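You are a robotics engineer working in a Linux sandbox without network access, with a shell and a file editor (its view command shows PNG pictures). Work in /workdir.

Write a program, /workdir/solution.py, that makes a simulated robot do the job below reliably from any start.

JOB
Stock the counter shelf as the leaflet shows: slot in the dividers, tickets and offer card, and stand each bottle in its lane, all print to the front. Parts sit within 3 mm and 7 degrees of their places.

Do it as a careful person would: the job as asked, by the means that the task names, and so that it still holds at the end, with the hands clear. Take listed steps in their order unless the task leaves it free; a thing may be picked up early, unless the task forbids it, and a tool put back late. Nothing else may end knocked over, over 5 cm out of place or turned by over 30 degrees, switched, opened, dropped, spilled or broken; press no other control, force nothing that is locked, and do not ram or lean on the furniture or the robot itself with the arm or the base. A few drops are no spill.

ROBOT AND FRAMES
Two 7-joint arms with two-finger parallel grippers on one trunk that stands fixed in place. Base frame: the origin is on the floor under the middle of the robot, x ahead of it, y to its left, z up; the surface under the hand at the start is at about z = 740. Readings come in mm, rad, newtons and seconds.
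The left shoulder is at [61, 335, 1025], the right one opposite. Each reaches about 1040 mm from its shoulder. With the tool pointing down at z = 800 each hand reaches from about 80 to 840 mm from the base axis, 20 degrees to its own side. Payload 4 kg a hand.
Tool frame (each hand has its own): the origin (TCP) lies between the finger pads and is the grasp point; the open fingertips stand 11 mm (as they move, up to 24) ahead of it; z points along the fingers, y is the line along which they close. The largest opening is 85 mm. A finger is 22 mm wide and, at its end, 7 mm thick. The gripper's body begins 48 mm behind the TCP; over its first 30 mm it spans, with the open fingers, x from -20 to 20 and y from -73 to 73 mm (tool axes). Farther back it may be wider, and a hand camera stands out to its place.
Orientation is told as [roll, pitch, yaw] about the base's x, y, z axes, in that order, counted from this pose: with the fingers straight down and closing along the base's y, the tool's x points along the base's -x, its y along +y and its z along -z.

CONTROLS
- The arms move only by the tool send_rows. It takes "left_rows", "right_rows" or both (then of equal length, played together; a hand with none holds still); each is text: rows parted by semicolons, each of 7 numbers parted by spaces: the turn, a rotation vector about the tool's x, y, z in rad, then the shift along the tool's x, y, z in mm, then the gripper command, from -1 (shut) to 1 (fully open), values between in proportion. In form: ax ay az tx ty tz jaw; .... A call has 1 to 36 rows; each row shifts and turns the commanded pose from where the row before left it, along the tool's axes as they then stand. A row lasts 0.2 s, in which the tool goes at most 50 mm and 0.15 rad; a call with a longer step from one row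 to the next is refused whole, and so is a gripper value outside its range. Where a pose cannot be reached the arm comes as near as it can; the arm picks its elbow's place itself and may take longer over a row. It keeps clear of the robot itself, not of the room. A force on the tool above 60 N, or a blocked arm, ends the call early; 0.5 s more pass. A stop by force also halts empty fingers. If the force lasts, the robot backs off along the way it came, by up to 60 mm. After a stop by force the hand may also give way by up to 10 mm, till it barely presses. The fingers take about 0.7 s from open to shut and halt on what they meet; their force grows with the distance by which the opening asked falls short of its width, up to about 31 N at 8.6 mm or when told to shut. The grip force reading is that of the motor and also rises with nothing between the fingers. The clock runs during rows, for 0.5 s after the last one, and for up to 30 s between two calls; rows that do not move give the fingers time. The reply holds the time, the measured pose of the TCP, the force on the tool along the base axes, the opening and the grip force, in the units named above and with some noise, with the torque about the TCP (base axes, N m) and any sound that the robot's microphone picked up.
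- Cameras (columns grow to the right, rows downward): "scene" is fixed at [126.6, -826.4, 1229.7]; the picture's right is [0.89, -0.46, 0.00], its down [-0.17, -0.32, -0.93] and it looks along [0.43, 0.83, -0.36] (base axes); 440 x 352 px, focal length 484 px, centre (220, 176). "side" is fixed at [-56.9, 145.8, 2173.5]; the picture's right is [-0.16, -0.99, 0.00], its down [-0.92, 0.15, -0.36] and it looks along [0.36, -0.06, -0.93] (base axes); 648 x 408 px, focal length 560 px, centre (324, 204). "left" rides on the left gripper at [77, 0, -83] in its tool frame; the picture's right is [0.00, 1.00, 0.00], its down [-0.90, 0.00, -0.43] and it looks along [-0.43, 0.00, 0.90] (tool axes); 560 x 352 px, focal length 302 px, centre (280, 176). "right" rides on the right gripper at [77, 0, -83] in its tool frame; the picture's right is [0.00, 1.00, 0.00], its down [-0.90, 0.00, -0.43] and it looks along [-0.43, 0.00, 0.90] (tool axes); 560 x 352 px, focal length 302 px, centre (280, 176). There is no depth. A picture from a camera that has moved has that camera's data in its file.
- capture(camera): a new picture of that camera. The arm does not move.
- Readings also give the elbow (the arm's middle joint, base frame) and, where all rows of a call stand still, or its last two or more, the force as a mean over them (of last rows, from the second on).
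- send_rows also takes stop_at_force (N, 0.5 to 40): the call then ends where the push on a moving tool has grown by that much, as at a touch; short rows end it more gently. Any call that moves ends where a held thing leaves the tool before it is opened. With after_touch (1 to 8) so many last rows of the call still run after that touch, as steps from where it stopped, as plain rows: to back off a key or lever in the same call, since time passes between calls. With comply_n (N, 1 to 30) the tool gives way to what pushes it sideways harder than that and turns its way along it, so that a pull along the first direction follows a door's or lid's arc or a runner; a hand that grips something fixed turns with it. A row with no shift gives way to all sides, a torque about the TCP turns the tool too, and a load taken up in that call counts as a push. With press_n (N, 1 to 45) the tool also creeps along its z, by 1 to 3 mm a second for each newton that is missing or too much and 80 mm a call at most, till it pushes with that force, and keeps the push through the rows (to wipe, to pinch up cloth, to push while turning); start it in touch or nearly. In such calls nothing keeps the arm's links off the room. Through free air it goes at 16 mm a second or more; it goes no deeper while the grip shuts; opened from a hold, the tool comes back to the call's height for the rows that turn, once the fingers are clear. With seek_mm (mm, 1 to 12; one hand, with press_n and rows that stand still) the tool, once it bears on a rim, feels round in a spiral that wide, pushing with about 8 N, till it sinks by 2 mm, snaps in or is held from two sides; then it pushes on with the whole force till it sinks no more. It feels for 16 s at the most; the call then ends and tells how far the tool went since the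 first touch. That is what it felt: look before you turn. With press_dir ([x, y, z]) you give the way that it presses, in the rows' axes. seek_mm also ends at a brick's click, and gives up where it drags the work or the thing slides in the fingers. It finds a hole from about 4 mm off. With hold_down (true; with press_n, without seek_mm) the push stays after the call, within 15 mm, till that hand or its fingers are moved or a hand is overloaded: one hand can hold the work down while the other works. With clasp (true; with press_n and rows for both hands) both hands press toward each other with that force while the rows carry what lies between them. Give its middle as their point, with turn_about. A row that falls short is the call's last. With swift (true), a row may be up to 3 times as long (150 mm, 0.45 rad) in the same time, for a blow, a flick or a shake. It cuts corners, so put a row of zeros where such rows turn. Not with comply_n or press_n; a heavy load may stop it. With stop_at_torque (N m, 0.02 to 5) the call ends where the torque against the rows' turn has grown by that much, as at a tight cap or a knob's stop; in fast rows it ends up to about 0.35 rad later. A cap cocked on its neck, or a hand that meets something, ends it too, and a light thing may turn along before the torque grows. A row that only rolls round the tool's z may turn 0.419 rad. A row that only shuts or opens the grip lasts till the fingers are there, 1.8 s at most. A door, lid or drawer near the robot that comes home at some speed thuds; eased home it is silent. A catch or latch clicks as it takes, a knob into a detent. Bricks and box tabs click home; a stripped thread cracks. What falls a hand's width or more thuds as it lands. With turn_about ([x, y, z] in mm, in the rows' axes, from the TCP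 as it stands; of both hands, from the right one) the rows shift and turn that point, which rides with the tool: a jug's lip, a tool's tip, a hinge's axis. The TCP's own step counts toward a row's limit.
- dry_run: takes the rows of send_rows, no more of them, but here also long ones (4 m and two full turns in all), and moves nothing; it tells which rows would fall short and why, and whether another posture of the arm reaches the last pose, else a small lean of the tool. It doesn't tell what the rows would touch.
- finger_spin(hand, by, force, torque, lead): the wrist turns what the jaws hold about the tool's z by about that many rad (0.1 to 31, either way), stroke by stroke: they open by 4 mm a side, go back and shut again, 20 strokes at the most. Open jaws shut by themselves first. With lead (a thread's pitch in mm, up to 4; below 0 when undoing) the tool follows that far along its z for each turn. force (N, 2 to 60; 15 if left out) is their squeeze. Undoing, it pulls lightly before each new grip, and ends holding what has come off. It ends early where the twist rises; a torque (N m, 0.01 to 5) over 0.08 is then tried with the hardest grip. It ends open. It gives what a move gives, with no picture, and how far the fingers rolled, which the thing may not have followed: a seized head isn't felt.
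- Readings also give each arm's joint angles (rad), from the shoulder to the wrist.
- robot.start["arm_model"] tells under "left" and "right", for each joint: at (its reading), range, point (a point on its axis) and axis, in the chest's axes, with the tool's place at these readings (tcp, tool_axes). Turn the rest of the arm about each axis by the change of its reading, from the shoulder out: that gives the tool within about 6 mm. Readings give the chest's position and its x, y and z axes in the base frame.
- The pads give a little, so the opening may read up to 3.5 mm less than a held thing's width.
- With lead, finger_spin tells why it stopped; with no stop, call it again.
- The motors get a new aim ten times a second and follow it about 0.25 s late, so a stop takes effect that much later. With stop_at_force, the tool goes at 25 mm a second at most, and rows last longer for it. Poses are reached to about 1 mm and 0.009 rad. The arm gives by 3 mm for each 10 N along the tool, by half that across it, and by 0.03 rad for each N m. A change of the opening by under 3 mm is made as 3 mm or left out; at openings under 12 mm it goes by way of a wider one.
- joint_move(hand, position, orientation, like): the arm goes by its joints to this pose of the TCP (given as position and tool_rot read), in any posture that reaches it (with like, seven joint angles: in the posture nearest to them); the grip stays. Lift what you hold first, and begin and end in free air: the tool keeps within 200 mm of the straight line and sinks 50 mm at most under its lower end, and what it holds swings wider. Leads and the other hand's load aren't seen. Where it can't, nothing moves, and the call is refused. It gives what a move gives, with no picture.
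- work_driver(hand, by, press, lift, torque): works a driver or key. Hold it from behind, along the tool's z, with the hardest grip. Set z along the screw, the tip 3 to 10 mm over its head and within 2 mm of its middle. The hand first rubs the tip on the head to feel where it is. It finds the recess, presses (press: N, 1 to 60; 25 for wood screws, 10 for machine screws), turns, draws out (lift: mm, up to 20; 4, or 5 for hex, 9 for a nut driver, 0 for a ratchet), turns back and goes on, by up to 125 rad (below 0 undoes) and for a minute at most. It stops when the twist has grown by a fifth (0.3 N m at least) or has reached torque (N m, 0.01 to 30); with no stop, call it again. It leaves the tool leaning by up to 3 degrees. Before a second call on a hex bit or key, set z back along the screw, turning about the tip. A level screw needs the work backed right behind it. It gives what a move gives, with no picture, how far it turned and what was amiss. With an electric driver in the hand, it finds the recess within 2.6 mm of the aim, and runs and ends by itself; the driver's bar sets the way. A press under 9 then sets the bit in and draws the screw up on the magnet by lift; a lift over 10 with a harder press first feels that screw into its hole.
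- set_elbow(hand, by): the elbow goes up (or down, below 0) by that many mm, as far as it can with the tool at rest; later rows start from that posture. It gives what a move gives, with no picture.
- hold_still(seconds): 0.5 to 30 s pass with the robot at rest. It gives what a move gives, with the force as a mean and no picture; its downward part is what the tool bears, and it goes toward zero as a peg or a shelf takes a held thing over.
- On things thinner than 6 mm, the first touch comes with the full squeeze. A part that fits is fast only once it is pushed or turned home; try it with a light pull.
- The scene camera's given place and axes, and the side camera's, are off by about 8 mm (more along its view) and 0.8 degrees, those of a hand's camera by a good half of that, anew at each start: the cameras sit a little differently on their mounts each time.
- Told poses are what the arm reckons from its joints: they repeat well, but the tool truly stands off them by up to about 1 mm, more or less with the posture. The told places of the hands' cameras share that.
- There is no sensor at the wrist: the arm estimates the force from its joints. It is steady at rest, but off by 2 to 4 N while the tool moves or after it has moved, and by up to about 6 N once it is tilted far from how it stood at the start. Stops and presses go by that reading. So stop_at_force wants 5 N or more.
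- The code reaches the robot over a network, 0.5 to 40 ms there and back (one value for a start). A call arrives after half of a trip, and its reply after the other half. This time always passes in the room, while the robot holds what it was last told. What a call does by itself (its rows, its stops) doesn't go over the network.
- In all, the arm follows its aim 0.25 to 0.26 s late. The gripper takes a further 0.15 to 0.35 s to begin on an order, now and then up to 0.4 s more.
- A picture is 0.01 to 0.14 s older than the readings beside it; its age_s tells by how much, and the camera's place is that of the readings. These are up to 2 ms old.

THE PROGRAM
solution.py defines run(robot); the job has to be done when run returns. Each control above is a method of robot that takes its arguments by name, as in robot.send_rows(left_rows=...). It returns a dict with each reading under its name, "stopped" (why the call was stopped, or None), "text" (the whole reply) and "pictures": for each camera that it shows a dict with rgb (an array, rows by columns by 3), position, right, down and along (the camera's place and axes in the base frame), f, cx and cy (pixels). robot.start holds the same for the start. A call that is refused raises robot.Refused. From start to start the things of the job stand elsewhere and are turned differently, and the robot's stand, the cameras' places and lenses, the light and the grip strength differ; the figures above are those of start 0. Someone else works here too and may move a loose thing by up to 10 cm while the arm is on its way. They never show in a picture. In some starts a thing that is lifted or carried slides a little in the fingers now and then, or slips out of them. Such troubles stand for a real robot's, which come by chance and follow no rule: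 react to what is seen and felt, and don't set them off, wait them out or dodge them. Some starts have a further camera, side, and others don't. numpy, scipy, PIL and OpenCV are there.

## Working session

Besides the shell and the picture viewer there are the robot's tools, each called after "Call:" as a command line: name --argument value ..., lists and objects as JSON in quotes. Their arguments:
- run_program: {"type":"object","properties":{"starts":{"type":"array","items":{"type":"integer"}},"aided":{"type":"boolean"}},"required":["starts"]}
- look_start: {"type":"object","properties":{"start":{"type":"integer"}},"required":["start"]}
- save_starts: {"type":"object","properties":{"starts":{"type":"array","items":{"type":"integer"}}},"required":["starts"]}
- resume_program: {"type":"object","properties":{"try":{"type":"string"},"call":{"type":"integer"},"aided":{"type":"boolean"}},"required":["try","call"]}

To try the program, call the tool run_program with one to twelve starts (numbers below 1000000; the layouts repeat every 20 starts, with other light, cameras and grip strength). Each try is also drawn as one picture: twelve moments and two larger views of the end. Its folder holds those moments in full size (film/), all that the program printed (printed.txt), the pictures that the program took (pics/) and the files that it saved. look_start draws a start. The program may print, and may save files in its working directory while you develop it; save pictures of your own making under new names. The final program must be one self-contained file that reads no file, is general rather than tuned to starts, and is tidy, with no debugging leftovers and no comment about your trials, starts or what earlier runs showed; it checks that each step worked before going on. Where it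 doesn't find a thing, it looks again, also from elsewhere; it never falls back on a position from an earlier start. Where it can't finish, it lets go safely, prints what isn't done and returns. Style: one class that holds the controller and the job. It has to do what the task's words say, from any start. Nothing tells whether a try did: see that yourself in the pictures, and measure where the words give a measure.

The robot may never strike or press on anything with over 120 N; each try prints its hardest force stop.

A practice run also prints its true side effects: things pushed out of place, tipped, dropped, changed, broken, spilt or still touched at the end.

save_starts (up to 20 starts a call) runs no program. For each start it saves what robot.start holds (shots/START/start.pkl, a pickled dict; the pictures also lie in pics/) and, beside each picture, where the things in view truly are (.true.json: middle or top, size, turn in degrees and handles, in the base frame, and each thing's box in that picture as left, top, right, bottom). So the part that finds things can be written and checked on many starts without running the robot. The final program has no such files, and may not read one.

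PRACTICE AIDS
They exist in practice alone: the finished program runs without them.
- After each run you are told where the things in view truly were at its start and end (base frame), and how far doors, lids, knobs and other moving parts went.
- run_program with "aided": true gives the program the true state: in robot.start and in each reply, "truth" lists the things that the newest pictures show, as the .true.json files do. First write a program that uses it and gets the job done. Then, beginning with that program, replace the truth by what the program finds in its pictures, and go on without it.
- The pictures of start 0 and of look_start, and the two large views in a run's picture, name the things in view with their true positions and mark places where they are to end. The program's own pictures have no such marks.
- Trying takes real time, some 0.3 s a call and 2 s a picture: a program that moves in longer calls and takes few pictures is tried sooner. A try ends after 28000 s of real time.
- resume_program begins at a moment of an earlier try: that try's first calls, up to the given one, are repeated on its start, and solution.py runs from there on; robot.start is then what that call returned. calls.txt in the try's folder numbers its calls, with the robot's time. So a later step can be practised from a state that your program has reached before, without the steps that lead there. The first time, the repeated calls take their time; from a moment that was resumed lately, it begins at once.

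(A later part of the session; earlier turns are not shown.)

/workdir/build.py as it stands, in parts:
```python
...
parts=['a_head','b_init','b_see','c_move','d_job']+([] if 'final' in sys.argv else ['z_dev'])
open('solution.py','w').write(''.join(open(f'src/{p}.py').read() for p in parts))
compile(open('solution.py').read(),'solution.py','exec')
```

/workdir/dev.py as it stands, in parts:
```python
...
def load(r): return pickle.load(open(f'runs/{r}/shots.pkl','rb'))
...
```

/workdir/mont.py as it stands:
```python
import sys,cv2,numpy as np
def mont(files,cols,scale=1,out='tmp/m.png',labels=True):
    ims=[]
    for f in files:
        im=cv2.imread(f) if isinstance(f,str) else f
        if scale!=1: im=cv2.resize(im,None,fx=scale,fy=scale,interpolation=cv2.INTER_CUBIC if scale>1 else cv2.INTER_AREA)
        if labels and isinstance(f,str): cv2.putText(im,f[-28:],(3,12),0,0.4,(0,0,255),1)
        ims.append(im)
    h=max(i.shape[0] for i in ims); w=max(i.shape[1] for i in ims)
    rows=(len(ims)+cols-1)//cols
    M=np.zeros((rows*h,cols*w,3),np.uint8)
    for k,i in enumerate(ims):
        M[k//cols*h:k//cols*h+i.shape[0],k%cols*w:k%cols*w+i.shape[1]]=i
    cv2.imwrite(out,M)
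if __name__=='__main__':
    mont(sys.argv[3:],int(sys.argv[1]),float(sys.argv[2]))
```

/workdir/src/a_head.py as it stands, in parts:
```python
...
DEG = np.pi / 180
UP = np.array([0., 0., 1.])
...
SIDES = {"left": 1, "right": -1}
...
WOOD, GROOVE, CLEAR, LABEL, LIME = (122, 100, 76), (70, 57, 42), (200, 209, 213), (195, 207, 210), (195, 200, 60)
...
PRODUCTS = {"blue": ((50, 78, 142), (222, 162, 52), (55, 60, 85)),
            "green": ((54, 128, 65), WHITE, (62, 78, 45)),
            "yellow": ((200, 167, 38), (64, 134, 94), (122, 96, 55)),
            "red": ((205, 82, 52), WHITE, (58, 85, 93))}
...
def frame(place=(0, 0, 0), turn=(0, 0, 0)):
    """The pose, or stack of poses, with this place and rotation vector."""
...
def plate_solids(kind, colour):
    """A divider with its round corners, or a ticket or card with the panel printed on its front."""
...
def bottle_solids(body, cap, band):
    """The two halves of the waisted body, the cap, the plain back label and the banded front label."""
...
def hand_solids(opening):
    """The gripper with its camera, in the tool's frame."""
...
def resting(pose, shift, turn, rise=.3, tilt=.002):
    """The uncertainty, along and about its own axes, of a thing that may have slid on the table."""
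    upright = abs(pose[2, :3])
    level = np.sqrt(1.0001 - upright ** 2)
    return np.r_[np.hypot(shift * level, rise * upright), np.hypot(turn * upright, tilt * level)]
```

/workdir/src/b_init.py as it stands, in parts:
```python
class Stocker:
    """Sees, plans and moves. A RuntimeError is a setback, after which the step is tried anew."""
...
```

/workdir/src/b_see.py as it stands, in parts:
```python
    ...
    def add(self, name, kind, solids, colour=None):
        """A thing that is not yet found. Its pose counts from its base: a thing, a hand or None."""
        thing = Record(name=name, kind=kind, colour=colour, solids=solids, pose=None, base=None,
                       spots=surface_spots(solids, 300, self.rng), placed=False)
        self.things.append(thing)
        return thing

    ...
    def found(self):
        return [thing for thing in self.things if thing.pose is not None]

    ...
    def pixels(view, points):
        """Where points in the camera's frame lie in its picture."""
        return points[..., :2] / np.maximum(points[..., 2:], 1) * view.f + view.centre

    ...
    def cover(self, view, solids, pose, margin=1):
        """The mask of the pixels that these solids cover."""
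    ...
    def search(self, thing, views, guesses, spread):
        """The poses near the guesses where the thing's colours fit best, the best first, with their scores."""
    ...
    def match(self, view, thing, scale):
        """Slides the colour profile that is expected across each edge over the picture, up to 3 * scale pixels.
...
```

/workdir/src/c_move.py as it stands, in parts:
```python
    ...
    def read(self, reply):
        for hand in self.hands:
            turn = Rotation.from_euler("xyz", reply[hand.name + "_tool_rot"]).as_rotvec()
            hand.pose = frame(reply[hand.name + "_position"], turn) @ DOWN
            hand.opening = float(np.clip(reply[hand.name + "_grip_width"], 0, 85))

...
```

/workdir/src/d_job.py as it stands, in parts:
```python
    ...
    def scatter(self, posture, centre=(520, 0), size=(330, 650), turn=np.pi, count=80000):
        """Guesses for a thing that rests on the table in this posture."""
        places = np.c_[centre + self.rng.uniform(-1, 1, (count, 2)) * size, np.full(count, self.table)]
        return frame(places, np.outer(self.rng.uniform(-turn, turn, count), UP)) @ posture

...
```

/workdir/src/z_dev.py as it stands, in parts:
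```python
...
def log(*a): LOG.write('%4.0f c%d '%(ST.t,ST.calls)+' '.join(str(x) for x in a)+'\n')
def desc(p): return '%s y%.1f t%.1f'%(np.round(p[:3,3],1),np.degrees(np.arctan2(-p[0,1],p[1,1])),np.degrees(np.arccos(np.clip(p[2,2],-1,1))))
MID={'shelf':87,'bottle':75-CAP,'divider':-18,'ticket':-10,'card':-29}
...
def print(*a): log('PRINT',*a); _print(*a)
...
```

```bash
cd /workdir && cut -c1-210 runs/008_start11/log.txt | head -90
```

```text
   0 c1 DRY every row is in reach
   8 c5  look#1 left [ 401.3  241.3 1054.2] y45.1 t0.2 w 85.0 q567 [0.  1.3 2.1] model -1.9 s0.20
  12 c8  look#2 left [ 588.6  247.4 1036.4] y149.7 t0.3 w 85.0 q567 [-0.   1.5  0.4] model -0.2 s0.38
  15 c11  look#3 left [ 565.8   60.  1017.7] y-179.6 t0.1 w 85.0 q567 [-0.1  1.5 -0.5] model 0.6 s0.52
  19 c14  look#4 left [ 470.    12.4 1033. ] y89.9 t16.9 w 85.0 q567 [-0.1  1.1  1. ] model -1.0 s0.01
  23 c17  look#5 left [ 378.7  -24.9 1018.3] y14.8 t0.1 w 85.0 q567 [0.3 1.3 1.8] model -1.9 s0.18
  30 c22  look#6 right [ 400.3 -240.1 1054.5] y-44.6 t0.0 w 85.0 q567 [0.3 1.4 1.7] model 1.9 s0.20
  35 c25  look#7 right [ 588.5 -250.  1035.9] y-150.4 t0.2 w 85.0 q567 [0.3 1.5 0.1] model 0.2 s0.37
  37 c28  look#8 right [ 563.6  -60.1 1018.3] y-179.9 t0.1 w 85.0 q567 [ 0.3  1.5 -0.7] model -0.6 s0.51
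  42 c31  look#9 right [ 470.3  -12.2 1034.4] y-89.9 t17.2 w 85.0 q567 [0.3 1.2 0.7] model 1.0 s0.01
  45 c34  look#10 right [ 378.4   24.5 1018.1] y-14.9 t0.1 w 85.0 q567 [0.7 1.5 1.5] model 1.9 s0.18
  45 c34   search shelf [45. 45. 45.] [501.3  23.8 740.2] y3.6 t0.3
  45 c34   search rack [40. 40. 40.] [361.5  -7.2 740.1] y3.1 t0.1
  45 c34   calib (array([ 617., 1102., 1767., 1983., 2529.,  487.,  807., 1783., 2219., 2533.]), array([ 783, 1344, 2154, 2748, 3167,  604, 1084, 2240, 2895, 3073])) [(array([ -0. ,   1.6, -10.4]), array([ 2.9,
  45 c34   search blue bottle 0 [45. 45. 45.] [ 506.9 -350.9  879.5] y-153.5 t0.1
  45 c34   fit blue bottle 0 452/486 d [0.4 1.4 2.9] [ 0.1 -0.1 -1.8] [ 507.2 -352.4  882.3] y-155.3 t0.0 Terr [ 0.1 -1.4 -0.7] -0 tt0
  45 c34   search green bottle 1 [49. 48. 48.] [ 414.  -369.7  883.9] y102.9 t0.2
  45 c34   fit green bottle 1 369/404 d [ 0.3  0.9 -1. ] [-0.1 -0.1 -2. ] [ 413.1 -369.6  882.8] y100.9 t0.1 Terr [-0.  -0.5 -0.2] -0 tt0
  45 c34   search yellow bottle 2 [52. 51. 51.] [ 497.6 -256.8  882.9] y127.8 t0.1
  45 c34   fit yellow bottle 2 382/516 d [-1.  -1.9 -0.3] [-0.   0.   7.2] [ 499.7 -256.4  882.5] y135.0 t0.0 Terr [ 0.7 -0.5 -0.5] -0 tt0
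  45 c34   search red bottle 3 [32. 32. 32.] [553.2 308.8 885.3] y-93.0 t0.1
  45 c34   fit red bottle 3 58/427 d [ 6.4 10.4 -0.9] [-0.  -0.  -3.8] [563.3 301.9 884.3] y-96.8 t0.1 T?
  45 c34   fit red bottle 3 42/318 d [ 8.1 -4.6 -1.2] [-0.  0.  4.] [546.7 440.3 884.6] y-83.1 t0.1 T?
  45 c34   fit red bottle 3 82/421 d [ 6.2  1.8 -2.4] [ 0.  0. -8.] [476.5 294.  880.4] y-85.4 t0.3 T?
  45 c34   search red bottle 3 [47. 46. 45.] [383.2 409.3 762.3] y94.8 t90.0
  45 c34   fit red bottle 3 344/448 d [ 1.7 -0.9 -0.3] [0.2 0.  0. ] [384.1 409.1 760.5] y94.6 t90.1 T?
  45 c34   search red bottle 4 [36. 36. 35.] [767.1 335.9 883.9] y172.2 t0.2
  45 c34   fit red bottle 4 26/193 d [ 6.9 -4.4  0.5] [0.  0.  3.9] [760.9 341.3 884.4] y176.0 t0.2 T?
  45 c34   fit red bottle 4 45/410 d [-2.2  4.6 -3.3] [ 0.   0.  -6.9] [561.1 304.5 876.1] y-97.6 t0.1 T?
  45 c34   fit red bottle 4 19/79 d [ 8.4  0.7 -0.5] [ 0.  -0.  -0.4] [811.3 203.9 881.8] y-124.4 t0.1 T?
  45 c34   search red bottle 4 [42. 42. 40.] [472.3 288.4 760.6] y-86.4 t90.0
  45 c34   fit red bottle 4 359/454 d [-0.5  3.9  1.3] [-0.8  0.   0. ] [476.3 287.4 761.1] y-85.6 t90.0 T?
  45 c34   search blue bottle 5 [46. 46. 45.] [ 416.  -262.   885.9] y43.7 t0.1
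  45 c34   fit blue bottle 5 410/444 d [-1.8  0.4 -3.1] [  0.1   0.  -18. ] [ 414.4 -263.   882.8] y25.8 t0.1 Terr [ 0.4  0.1 -0.2] 1 tt0
  45 c34   search green bottle 6 [30. 30. 30.] [ 659.4 -306.8  881.3] y-135.4 t0.2
  45 c34   fit green bottle 6 11/446 d [ 2.  -2.4 -1.3] [-0.  -0.  -3.8] [ 656.3 -306.5  880. ] y-139.2 t0.2 T?
  45 c34   fit green bottle 6 44/445 d [11.8  6.9  0.2] [ -0.   -0.  -10.1] [ 655.  -324.9  884.4] y-169.0 t0.3 T?
  45 c34   fit green bottle 6 27/452 d [ 6.7 -4.1  0.4] [-0.  -0.   1.9] [ 657.9 -313.5  882.7] y-154.8 t0.3 T?
  45 c34   search green bottle 6 [35. 33. 33.] [ 362.6 -601.5  761.6] y154.9 t89.7
  45 c34   fit green bottle 6 8/42 d [ 0.6 -7.8 -6.7] [-1.5 -0.   0. ] [ 371.9 -597.2  760.9] y156.4 t89.7 T?
  45 c34   fit green bottle 6 9/55 d [-0.1 -3.   2.4] [-5.4  0.   0. ] [738.9 539.4 762.9] y-136.7 t90.5 T?
  45 c34   fit green bottle 6 4/57 d [0.4 9.  1.1] [0.5 0.  0. ] [756.6 524.2 761.2] y-144.4 t90.0 T?
  45 c34   search yellow bottle 7 [48. 48. 48.] [ 589.2 -345.   880.4] y-78.3 t0.0
  45 c34   fit yellow bottle 7 466/521 d [1.1 2.5 2.2] [-0.   0.1  2.6] [ 591.9 -345.5  882.6] y-75.7 t0.1 T?
  45 c34   search red bottle 8 [39. 39. 39.] [759.4 332.4 881.6] y-163.5 t0.3
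  45 c34   fit red bottle 8 18/180 d [-4.7 -8.   1.4] [ 0.  -0.   0.1] [761.6 341.4 883. ] y-163.4 t0.3 T?
  45 c34   fit red bottle 8 22/179 d [-4.4 -7.8  0.9] [ 0.   0.  -1.8] [761.9 341.2 882.5] y-163.0 t0.1 T?
  45 c34   fit red bottle 8 19/175 d [-4.  -7.2  0.8] [ 0.  0. -2.] [761.5 340.4 883.6] y-162.9 t0.2 T?
  45 c34   search red bottle 8 [45. 44. 43.] [559.9 295.2 761. ] y-84.1 t89.9
  45 c34   fit red bottle 8 385/451 d [-0.1 -2.6  1.2] [ 1.3  0.  -0. ] [557.4 293.7 761.1] y-85.4 t90.0 T?
  45 c34   search red bottle 9 [33. 32. 32.] [769.8 350.2 884.8] y175.1 t0.1
  45 c34   fit red bottle 9 30/139 d [-4.1  3.4  0.6] [0.  0.  3.2] [773.6 346.5 885.4] y178.3 t0.1 T?
  45 c34   fit red bottle 9 22/182 d [ 9.5 13.7  0.2] [0.  0.  1.8] [761.1 341.4 884. ] y-166.8 t0.2 T?
  45 c34   fit red bottle 9 27/188 d [4.4 7.5 0.3] [-0.   0.   0.6] [760.9 341.  884.5] y177.5 t0.1 T?
  45 c34   search red bottle 9 [45. 45. 44.] [313.7 273.7 761.2] y95.3 t89.7
  45 c34   fit red bottle 9 223/369 d [ 0.2  0.1 -1. ] [-0.8 -0.  -0. ] [313.5 274.7 761.3] y94.5 t89.7 T?
  45 c34   label flipped red bottle 9 T?
  45 c34 PICK divider 2 right [311.1  34.8 793.8] y2.7 t0.1 grip [ 0.   3.5 17.2] y-90.0 t12.0
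  76 c38  look#11 right [311.4  38.3 855.6] y-87.4 t12.1 w 14.8 q567 [0.6 1.2 0.1] model 0.3 s0.00
  76 c38   fit rack 1480/1636 d [0.6 0.2 0.5] [ 0.1 -0.  -0. ]  
  76 c38   fit divider 2 182/186 d [0.  1.3 0.8] [0.2 0.1 0. ]  Terr [0.6 1.4 1.1] -0 tt0
  86 c47   held w 2.9 Terr [0.5 0.8 0.6] -0 tt0
  92 c50  look#12 right [493.6 124.7 865. ] y3.4 t12.0 w 2.9 q567 [1.  1.3 1.7] model 2.0 s0.31
  92 c50   fit divider 2 116/126 d [ 0.4 -1.3 -0.2] [-1.3 -0.  -0. ]  Terr [0.8 0.4 0.5] 0 tt0
  92 c50   fit shelf 488/574 d [-0.4 -0.1  0.4] [-0.   0.2  0. ]  Terr [-0.1 -0.1  0.7] 0 tt0
  99 c54   stopped: stopped in row 18 (right hand): the force on the tool changed by as much as was asked; the
  99 c54   release [  0.4 102.6  54.7] y90.2 t0.3 F [0.2, -1.0, 1.8] Terr [0.2 0.5 0.4] -0 tt1
 101 c57  look#13 right [492.8 124.5 858.1] y3.7 t10.9 w 14.8 q567 [1.  1.2 1.8] model 2.1 s0.32
 101 c57   fit shelf 677/756 d [-0.2  0.2  0.3] [-0.2  0.  -0. ]  Terr [-0.3  0.4  1. ] 0 tt0
 101 c57   fit divider 2 171/171 d [ 0.1 -0.5 -1.2] [-0.1 -0.1  0.1]  Terr [ 0.2  0.5 -0.5] -1 tt0
 101 c57 INSPECT divider 2 True [ 0.1 -0.5 -1.2] [-0.1 -0.1  0.1] real 137
 101 c57 PICK divider 3 right [349.8  36.8 794.3] y2.7 t0.1 grip [ 0.   3.5 17.2] y-90.0 t12.0
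 108 c60  look#14 right [350.   40.4 857.1] y-87.3 t12.0 w 14.8 q567 [0.6 1.3 0.2] model 0.4 s0.00
 108 c60   fit rack 1281/1436 d [ 0.1 -0.   0.1] [-0.1  0.   0. ]  
 108 c60   fit divider 3 180/185 d [-0.   1.4  0.9] [0.2 0.1 0. ]  Terr [0.7 1.3 1.3] -0 tt0
 118 c69   held w 2.9 Terr [0.2 1.6 1.7] 0 tt0
 124 c71   SOUND ['heard: thud, thud']
 124 c72  look#15 right [497.5  58.  865.3] y3.6 t11.9 w 2.9 q567 [1.  1.2 1.7] model 2.1 s0.33
 124 c72   fit divider 3 116/125 d [ 0.8 -1.5 -0.7] [-1.9  0.  -0.1]  Terr [1.1 0.9 1.3] -1 tt0
 124 c72   fit shelf 724/860 d [ 0.1  0.5 -0.2] [-0.   0.2 -0.1]  Terr [0.  0.9 0.8] 0 tt0
 131 c76   stopped: stopped in row 16 (right hand): the force on the tool changed by as much as was asked; the
 131 c76   release [ 0.6 34.3 55.5] y89.7 t0.6 F [2.1, -0.8, 2.2] Terr [0.7 1.1 1.1] -0 tt1
 133 c79  look#16 right [496.3  56.6 859.3] y3.5 t9.7 w 14.8 q567 [1.  1.2 1.8] model 2.1 s0.36
 133 c79   fit shelf 910/1154 d [ 0.  -0.3  0.5] [ 0.5 -0.1  0.1]  Terr [-0.  -0.1  1.3] 0 tt0
 133 c79   fit divider 3 156/174 d [-0.1 -1.  -0.3] [-0.3  0.3 -0. ]  Terr [0.8 0.  1.2] 0 tt0
 133 c79 INSPECT divider 3 True [-0.1 -1.  -0.3] [-0.3  0.3 -0. ] real 188
 133 c79 PICK divider 0 right [307.  136.9 794.5] y2.7 t0.0 grip [ 0.   3.5 17.2] y-90.0 t12.0
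 140 c82  look#17 right [307.1 141.6 855.5] y-87.5 t12.3 w 14.8 q567 [0.6 1.4 0.1] model 0.3 s0.29
 140 c82   fit rack 207/1498 d [-1.1 -0.1 -1.8] [-0.1  0.1 -0.5]  
 143 c85  look#18 right [ 327.3   90.5 1019.2] y-75.1 t0.2 w 14.8 q567 [0.5 1.4 0.5] model 0.6 s0.15
```

```bash
cd /workdir && cat > rp.py <<'E'
"replay harness: e,v=replay(run,n)"
import pickle,time,sys,glob
exec(compile(''.join(open(f'src/{p}.py').read() for p in ['a_head','b_init','b_see','c_move','d_job']),'src','exec'))
from mont import mont
np.set_printoptions(precision=2,suppress=True,linewidth=170)
def desc(p): return '%s y%.1f t%.1f'%(np.round(p[:3,3],1),np.degrees(np.arctan2(-p[0,1],p[1,1])),np.degrees(np.arccos(np.clip(p[2,2],-1,1))))
def data(run,n): return pickle.load(open(glob.glob(f'runs/{run}*')[0]+'/v/%03d.pkl'%n,'rb'))
def replay(run,n):
    class R: start=pickle.load(open('shots/11/start.pkl','rb')); Refused=KeyError
    e=Stocker(R()); d=data(run,n); e.table=d['table']; e.by={t.name:t for t in e.things+e.hands}
    for name,kind,col,pose,base in d['things']:
        if name not in e.by: e.by[name]=e.add(name,kind,bottle_solids(*PRODUCTS[col]) if kind=='bottle' else plate_solids(kind,PRODUCTS[col][0] if col else LIME if kind=='card' else CLEAR),col)
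    for name,kind,col,pose,base in d['things']:
        t=e.by[name]; t.pose=pose; t.base=base and e.by[base]
        if base in SIDES: t.base.load=t
    return e,view(e,run,n)
def view(e,run,n,cal=None):
    d=data(run,n); c=data(run,cal) if cal else d; h=e.by[d['hand']]; h.pose=d['tool']; h.opening=d['opening']; h.mount.pose=c['mount']; h.gain=c['gain']; e.truth=d['truth']; e.hand=h
    v=Record(pose=d['pose'],mount=h.mount,f=d['f'],centre=d['centre'],rgb=np.float32(d['rgb'])*h.gain); v.hidden=e.cover(v,hand_solids(h.opening),h.pose,9); return v
def show(e,v,things=None,z=2,scale=1):
    im=cv2.resize(np.uint8(v.rgb.clip(0,255))[:,:,::-1],None,fx=z,fy=z,interpolation=cv2.INTER_CUBIC)
    for t in (e.found() if things is None else things):
        P,N,s,w=e.match(v,t,scale)
        for u,ok in zip((e.pixels(v,P)+.5)*z-.5,(w>0)&(abs(s)<1)): cv2.circle(im,tuple(int(round(a)) for a in u),1 if z>2 else 0,(0,255,0) if ok else (255,0,255),-1)
    return im
def pics(run,ns,cols=2,z=1): mont([cv2.putText(cv2.resize(data(run,n)['rgb'][:,:,::-1],None,fx=z,fy=z),str(n),(4,16),0,.6,(0,0,255)) for n in ns],cols,1,'tmp/m.png')
E
cat > t1.py <<'E'
from rp import *
e,v=replay('008',11); V=[view(e,'008',n,11) for n in (6,7)]
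t=e.by['green bottle 6']; p=frame((584,-249,883),(0,0,-30*DEG))
P,s=e.search(t,V,np.repeat(p[None],30,0),resting(p,2,.05)); print(desc(P[0]),s[:2])
for k in range(4):
    P,s=e.search(t,V,e.scatter(frame(143*UP)),resting(p,8,.15,1.5)); print(desc(P[0]),s[:6])
mont([show(e,v,z=1) for v in V],2,1,'tmp/m.png')
E
python t1.py
```

```text
[ 582.8 -248.7  883.1] y-39.8 t0.1 [0.42 0.41]
[ 582.3 -247.9  883.6] y-46.0 t0.1 [0.4  0.4  0.38 0.38 0.37 0.37]
[ 582.6 -248.7  883.2] y-39.5 t0.2 [0.41 0.41 0.41 0.39 0.39 0.39]
[ 582.8 -248.4  883.2] y-51.7 t0.2 [0.4  0.4  0.4  0.39 0.38 0.36]
[ 581.9 -249.1  882.8] y-39.0 t0.3 [0.4  0.4  0.38 0.38 0.36 0.36]
```

View /workdir/tmp/m.png

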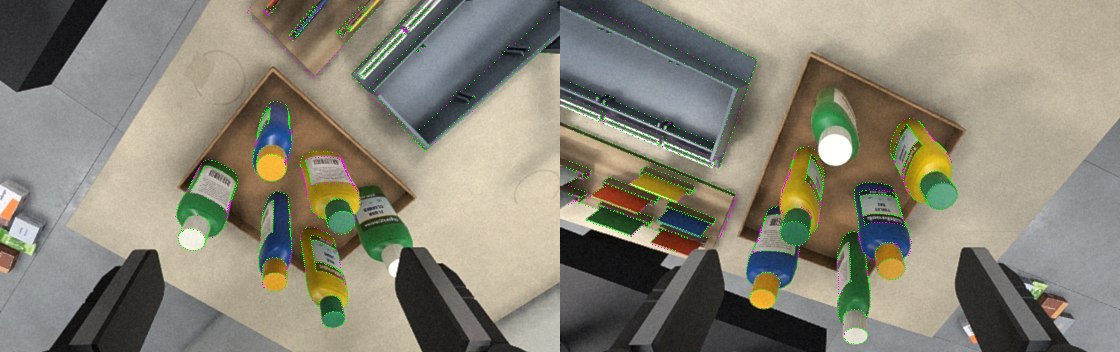

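```bash
cd /workdir && ls && wc -l src/*.py && cat build.py
```

```text
base.py
build.py
dev.py
e1.py
e2.py
e3.py
e4.py
fitrack.py
fitshelf.py
kin.py
mont.py
pics
rp.py
runs
sfm.py
shots
solution.py
src
start0
t1.py
t2.py
t3.py
tmp
truth.py
vis.py
  253 src/a_head.py
   13 src/b_init.py
  209 src/b_see.py
  200 src/c_move.py
  287 src/d_job.py
   71 src/z_dev.py
 1033 total
import sys
parts=['a_head','b_init','b_see','c_move','d_job']+([] if 'final' in sys.argv else ['z_dev'])
open('solution.py','w').write(''.join(open(f'src/{p}.py').read() for p in parts))
compile(open('solution.py').read(),'solution.py','exec')
```

```bash
cd /workdir && cat src/a_head.py src/b_init.py
```

```text
"""Stocks the counter shelf: dividers, tickets, two rows of bottles and the offer card.

Every thing is a model of coloured convex solids. It is found in the hand cameras' pictures by
its colours and measured by its edges: before it is gripped, in the hand, and in its place.
Lengths are in mm, angles in rad and poses are 4 x 4 matrices. A thing's own x points to its
back, y to its left as seen from the front, and z up; a part's origin is where it is gripped.
"""
from itertools import islice, product
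from types import SimpleNamespace as Record

import cv2
import numpy as np
from numpy.linalg import inv, norm
from scipy.ndimage import gaussian_filter1d
from scipy.optimize import linear_sum_assignment
from scipy.spatial import ConvexHull
from scipy.spatial.transform import Rotation

DEG = np.pi / 180
UP = np.array([0., 0., 1.])
TABLE = 740.
SIDES = {"left": 1, "right": -1}
DOWN = np.diag([-1., 1., -1., 1.])
UPPER_ARM, FOREARM, WRIST = 420.8, 314.4, 309.5
CAMERA, SIGHT = np.array([77., 0., -83.]), np.array([-.429, 0., .903])

# Colours of faces that look up, in a picture balanced on the table top.
TOP, SLATE, WHITE, GREY, BLACK = (190, 180, 160), (84, 93, 105), (230, 228, 222), (150, 150, 148), (35, 35, 35)
WOOD, GROOVE, CLEAR, LABEL, LIME = (122, 100, 76), (70, 57, 42), (200, 209, 213), (195, 207, 210), (195, 200, 60)
# Body, cap and label band of each product; its ticket has the body's colour.
PRODUCTS = {"blue": ((50, 78, 142), (222, 162, 52), (55, 60, 85)),
            "green": ((54, 128, 65), WHITE, (62, 78, 45)),
            "yellow": ((200, 167, 38), (64, 134, 94), (122, 96, 55)),
            "red": ((205, 82, 52), WHITE, (58, 85, 93))}

# The leaflet's plan, from left to right, and the shelf's measures.
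LANES = ("blue", "green", "yellow", "red", "red")
PITCH, ROW, FLOOR, RAIL, POST, POST_TOP = 68.2, 20.6, 8., -66.1, 66.26, 174.
# Thickness, width and height of the flat parts, and their slots (x, y) in the rack.
PLATES = {"divider": (3.15, 84.3, 56.), "ticket": (2.4, 55.5, 40.), "card": (2.2, 94.5, 78.)}
SLOTS = {"divider": ((-38.1, 139.2), (0, 139.2), (-38.1, 37.2), (0, 37.2)),
         "ticket": ((-38.1, -65), (0, -65), (-38.1, -145.1), (0, -145.1), (38.1, -105)),
         "card": ((38.1, 88.3),)}
PINCH = 10.
# Height, half depth and half width of the bottle's body; the cap's middle and radius.
PROFILE = np.array([(0, 15, 26), (3, 16.6, 28), (25, 16.4, 27.7), (65, 15.4, 26.3), (100, 16.4, 27.3),
                    (112, 16.1, 26.3), (120, 15.1, 24.4), (124.5, 13.8, 19.8), (127, 12.6, 14)])
CAP, CAP_RADIUS = 139., 12.8
# For each kind of part: the opening to grip it with, how far its underside lies below its origin,
# how far over its place it is lined up, and how deep it then goes between walls.
KINDS = {"divider": Record(gap=15, drop=46, hover=54, depth=42), "ticket": Record(gap=15, drop=30, hover=48, depth=11),
         "card": Record(gap=15, drop=68, hover=36, depth=14), "bottle": Record(gap=40, drop=CAP, hover=68, depth=56)}


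def frame(place=(0, 0, 0), turn=(0, 0, 0)):
    """The pose, or stack of poses, with this place and rotation vector."""
    place, turn = np.broadcast_arrays(np.asarray(place, float), np.asarray(turn, float))
    pose = np.zeros(place.shape[:-1] + (4, 4))
    pose[..., :3, :3] = Rotation.from_rotvec(turn.reshape(-1, 3).copy()).as_matrix().reshape(place.shape + (3,))
    pose[..., :3, 3], pose[..., 3, 3] = place, 1
    return pose


def apply(pose, points):
    return points @ np.swapaxes(pose[..., :3, :3], -1, -2) + pose[..., None, :3, 3]


def turn_of(pose):
    return Rotation.from_matrix(pose[:3, :3]).as_rotvec()


def unit(vectors):
    return vectors / (norm(vectors, axis=-1, keepdims=True) + 1e-9)


def raised(pose, by):
    return frame(by * UP) @ pose


def apart(one, two):
    """The distance and the angle between two poses."""
    return norm(one[:3, 3] - two[:3, 3]), norm(turn_of(inv(one) @ two))


def between(start, end, step, long_way=False):
    """Poses along a straight line, slow at both ends, that turn about the vertical and tilt on the way."""
    quaternion = Rotation.from_matrix(end[:3, :3] @ start[:3, :3].T).as_quat(canonical=True)
    spin = 2 * np.arctan2(*quaternion[2:])
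    tilt = turn_of(frame(turn=-spin * UP) @ end @ inv(start))
    if long_way and abs(spin) > 1e-3:
        spin -= 2 * np.pi * np.sign(spin)
    shift = end[:3, 3] - start[:3, 3]
    count = int(np.ceil(1.5 * max(norm(shift), 320 * np.hypot(spin, norm(tilt))) / step + 1e-6))
    progress = np.arange(1, count + 1)[:, None] / count
    progress = progress ** 2 * (3 - 2 * progress)
    poses = frame(turn=progress * spin * UP) @ frame(turn=progress * tilt) @ start
    poses[:, :3, 3] = start[:3, 3] + progress * shift
    return poses


def solid(points, colour):
    """The convex hull of the points: its planes, and its edges with the two faces beside each."""
    points = np.array(points, float)
    hull = ConvexHull(points)
    planes, face = np.unique(hull.equations.round(5), axis=0, return_inverse=True)
    face = face.ravel()
    edges = np.array([(*np.delete(corners, k), face[i], face[other]) for i, corners in enumerate(hull.simplices)
                      for k, other in enumerate(hull.neighbors[i]) if face[i] < face[other]])
    sharp = (planes[edges[:, 2], :3] * planes[edges[:, 3], :3]).sum(1) < .6
    return Record(points=points, planes=planes, edges=edges[:, :2], faces=edges[:, 2:], sharp=sharp, colour=colour,
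                  triangles=points[hull.simplices], normals=hull.equations[:, :3])


def box(xs, ys, zs, colour):
    return solid(list(product(xs, ys, zs)), colour)


def holder(x, y, heights, width, length, mouth, inner):
    """A white holder with a slot along y; the measures are half measures."""
    along, slot = (y - length, y + length), (x - 1.28, x + 1.28)
    solids = [box(slot, (y - inner, y + inner), (heights[0], heights[0] + 2), BLACK)]
    for side in (-1, 1):
        solids += [box((x + side * mouth, x + side * width), along, heights, WHITE),
                   box((x + side * 1.28, x + side * mouth), along, (heights[0], heights[1] - 1.2), GREY),
                   box(slot, (y + side * inner, y + side * length), heights, WHITE)]
    return solids


def shelf_solids():
    solids = [box((-73.8, 73.8), (-172.8, 172.8), (0, FLOOR), SLATE),
              box((-46.3, -42.65), (-169.15, 169.15), (FLOOR, 25.7), SLATE),
              box((42.65, 46.3), (-169.15, 169.15), (FLOOR, 49.7), SLATE),
              box((62.8, 69.8), (-11.8, 11.8), (FLOOR, 156.8), SLATE),
              *holder(POST, 0, (156.8, POST_TOP), 5.6, 52.4, 2.9, 48.6)]
    for lane in range(-2, 3):
        solids += holder(RAIL, lane * PITCH, (FLOOR, 18.7), 4.46, 32, 2.53, 30.1)
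    for side in (-1, 1):
        solids.append(box((-46.3, 46.3), (side * 169.15, side * 172.8), (FLOOR, 49.7), SLATE))
        for y in (np.arange(4) - 1.5) * PITCH:
            rib = y + side * 2.9, y + side * 4.5
            solids += [box((-42.65, -38.15), rib, (FLOOR, 25.9), SLATE), box((38.15, 42.65), rib, (FLOOR, 39.8), SLATE)]
    return solids


def rack_solids():
    solids = [box((-54.3, 50.2), (-191.2, 191.2), (0, FLOOR), WOOD)]
    for kind, width, length, top in (("divider", 5.2, 46.6, 20.5), ("ticket", 4.4, 32.5, 20.5), ("card", 4.4, 52.1, 31.5)):
        for x, y in SLOTS[kind]:
            along, slot = (y - length, y + length), PLATES[kind][0] / 2 + 1.4
            solids += [box((x + side * slot, x + side * width), along, (FLOOR, top), WOOD) for side in (-1, 1)]
            solids.append(box((x - slot, x + slot), along, (FLOOR, top - 1.5), GROOVE))
    return solids


def plate_solids(kind, colour):
    """A divider with its round corners, or a ticket or card with the panel printed on its front."""
    thickness, width, height = PLATES[kind]
    radius = 4 if kind == "divider" else 0
    bends = {(radius * (1 - np.cos(a)), radius * (1 - np.sin(a))) for a in (0, np.pi / 4, np.pi / 2)}
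    solids = [solid([(x * thickness / 2, y * (width / 2 - dy), PINCH - height / 2 + z * (height / 2 - dz))
                     for x, y, z in product((-1, 1), repeat=3) for dy, dz in bends], colour)]
    if kind != "divider":
        half, top, bottom, ink = (25, 3, 28, (205, 203, 198)) if kind == "ticket" else (44, 3, 22, (75, 145, 65))
        solids.append(box((-thickness / 2 - .15, 0), (-half, half), (PINCH - bottom, PINCH - top), ink))
    return solids


def bottle_solids(body, cap, band):
    """The two halves of the waisted body, the cap, the plain back label and the banded front label."""
    def rings(heights, angles, swell=0.):
        depth, width = (np.interp(heights, PROFILE[:, 0], PROFILE[:, k]) + swell for k in (1, 2))
        x, y = (np.sign(wave) * abs(wave) ** .77 for wave in (np.cos(angles), np.sin(angles)))
        return [(d * a, w * b, z - CAP) for z, d, w in zip(heights, depth, width) for a, b in zip(x, y)]

    around, label = (np.arange(24) + .5) * 15 * DEG, np.linspace(-52, 52, 9) * DEG
    return [solid(rings(PROFILE[:4, 0], around), body), solid(rings(PROFILE[3:, 0], around), body),
            solid([(CAP_RADIUS * np.cos(a), CAP_RADIUS * np.sin(a), z) for a in around for z in (-12, 11)], cap),
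            solid(rings((24, 65), label, .3), WHITE), solid(rings((65, 97.5), label, .3), WHITE),
            *(solid(rings(heights, label + np.pi, .3), colour)
              for heights, colour in (((24, 35), band), ((35, 80), LABEL), ((80, 97.5), band)))]


def fingertip(opening):
    """How far the fingertips stand ahead of the TCP."""
    return np.sqrt(57.15 ** 2 - (opening / 2 - 4.9) ** 2) - 32


def hand_solids(opening):
    """The gripper with its camera, in the tool's frame."""
    half, tip = opening / 2, fingertip(opening)
    solids = [box((-38, 38), (-45, 45), (-78, -WRIST), BLACK), box((40, 104), (-25, 25), (-70, -125), BLACK)]
    for side, (width, section) in product((-1, 1), (
            (11, ((half, tip), (half + 7.5, tip), (half, tip - 38), (half + 14, tip - 38))),
            (14, ((half, tip - 38), (half + 15, tip - 38), (half + 31, tip - 60), (half, tip - 60))),
            (20, ((half - 2, tip - 50), (half + 16, tip - 50), (half + 31, tip - 62), (half / 3 + 58, -80), (5, -80))))):
        solids.append(solid([(x, side * y, z) for x in (-width, width) for y, z in section], BLACK))
    return solids


def skin(solids, spacing):
    """Points all over the solids' surfaces, for collision checks."""
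    points = []
    for a, b, c in np.concatenate([part.triangles for part in solids]):
        count = int(max(norm(b - a), norm(c - a), norm(c - b)) / spacing) + 1
        i, k = np.triu_indices(count + 1)
        points.append(a + (np.outer(i, b - a) + np.outer(count - k, c - a)) / count)
    points = np.concatenate([part.points for part in solids] + points)
    return points[np.unique((points * 1.4 / spacing).round(), axis=0, return_index=True)[1]]


def grips(kind):
    """Tool poses in a part's frame with the pads on its cap or top edge, and a cost for each."""
    turns = np.arange(0, 360, 15) if kind == "bottle" else (90, 270)
    turn, lean = np.array(list(product(turns, (0, 12, -12, 24, -24, 35, -35, 45, -45, 55, -55, 65, -65)))).T * DEG
    level = 8 * np.cos(lean) + 11 * abs(np.sin(lean)) - 9.5
    poses = (frame(np.outer(level, UP), np.outer(turn, UP)) @ frame(turn=np.outer(lean, (0, 1, 0))) @ DOWN
             @ frame((8 - fingertip(KINDS[kind].gap - 14)) * UP))
    return poses, lean ** 2 + (.25 * np.sin(turn) ** 2 if kind == "bottle" else 0)


def surface_spots(solids, count, rng):
    """Points on the open surface with their normals and colours; small patches get more than their share."""
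    spots = []
    for part in solids:
        a, b, c = part.triangles.transpose(1, 0, 2)
        area = norm(np.cross(b - a, c - a), axis=1) / 2
        chosen = rng.choice(len(area), int(area.sum() / 8) + 1, p=area / area.sum())
        points = np.einsum("nk,nkd->nd", rng.dirichlet((1, 1, 1), len(chosen)), part.triangles[chosen])
        spots.append(np.c_[points, part.normals[chosen], np.tile(part.colour, (len(chosen), 1))])
    spots = np.concatenate(spots)
    for part, out in product(solids, (.1, 4)):
        spots = spots[((spots[:, :3] + out * spots[:, 3:6]) @ part.planes[:, :3].T + part.planes[:, 3]).max(1) > 0]
    spots = spots[spots[:, 5] > -.5]
    _, group, sizes = np.unique(spots[:, 6:], axis=0, return_inverse=True, return_counts=True)
    share = sizes[group.ravel()] ** -.5
    return spots[rng.choice(len(spots), count, p=share / share.sum())]


def likeness(rgb, colour):
    """From 0 to 1: how much each pixel looks like this colour, in light or in shade."""
    total = rgb.sum(-1, keepdims=True) + 15
    tint = (np.array(colour, np.float32) + 5) / (sum(colour) + 15)
    off = (((rgb + 5) / total - tint) ** 2).sum(-1) / (.03 + .2 * norm(tint - 1 / 3)) ** 2
    return np.exp(-.5 * (off + (np.log(total[..., 0] / (.8 * sum(colour) + 15)) / .35) ** 2))


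def resting(pose, shift, turn, rise=.3, tilt=.002):
    """The uncertainty, along and about its own axes, of a thing that may have slid on the table."""
    upright = abs(pose[2, :3])
    level = np.sqrt(1.0001 - upright ** 2)
    return np.r_[np.hypot(shift * level, rise * upright), np.hypot(turn * upright, tilt * level)]


class Stocker:
    """Sees, plans and moves. A RuntimeError is a setback, after which the step is tried anew."""

    def __init__(self, robot):
        self.robot, self.rng, self.table = robot, np.random.default_rng(0), TABLE
        self.hands = [Record(name=name, side=side, base=None, load=None, jaw=1., gain=np.float32(1), mount=Record(pose=np.eye(4)),
                             shoulder=np.array(robot.start["chest position"]) + (60, 335 * side, 0))
                      for name, side in SIDES.items()]
        self.read(robot.start)
        self.active, self.things, self.spare, self.skins = None, [], [], {}
        self.shelf = self.add("shelf", "shelf", shelf_solids())
        self.rack = self.add("rack", "rack", rack_solids())
```

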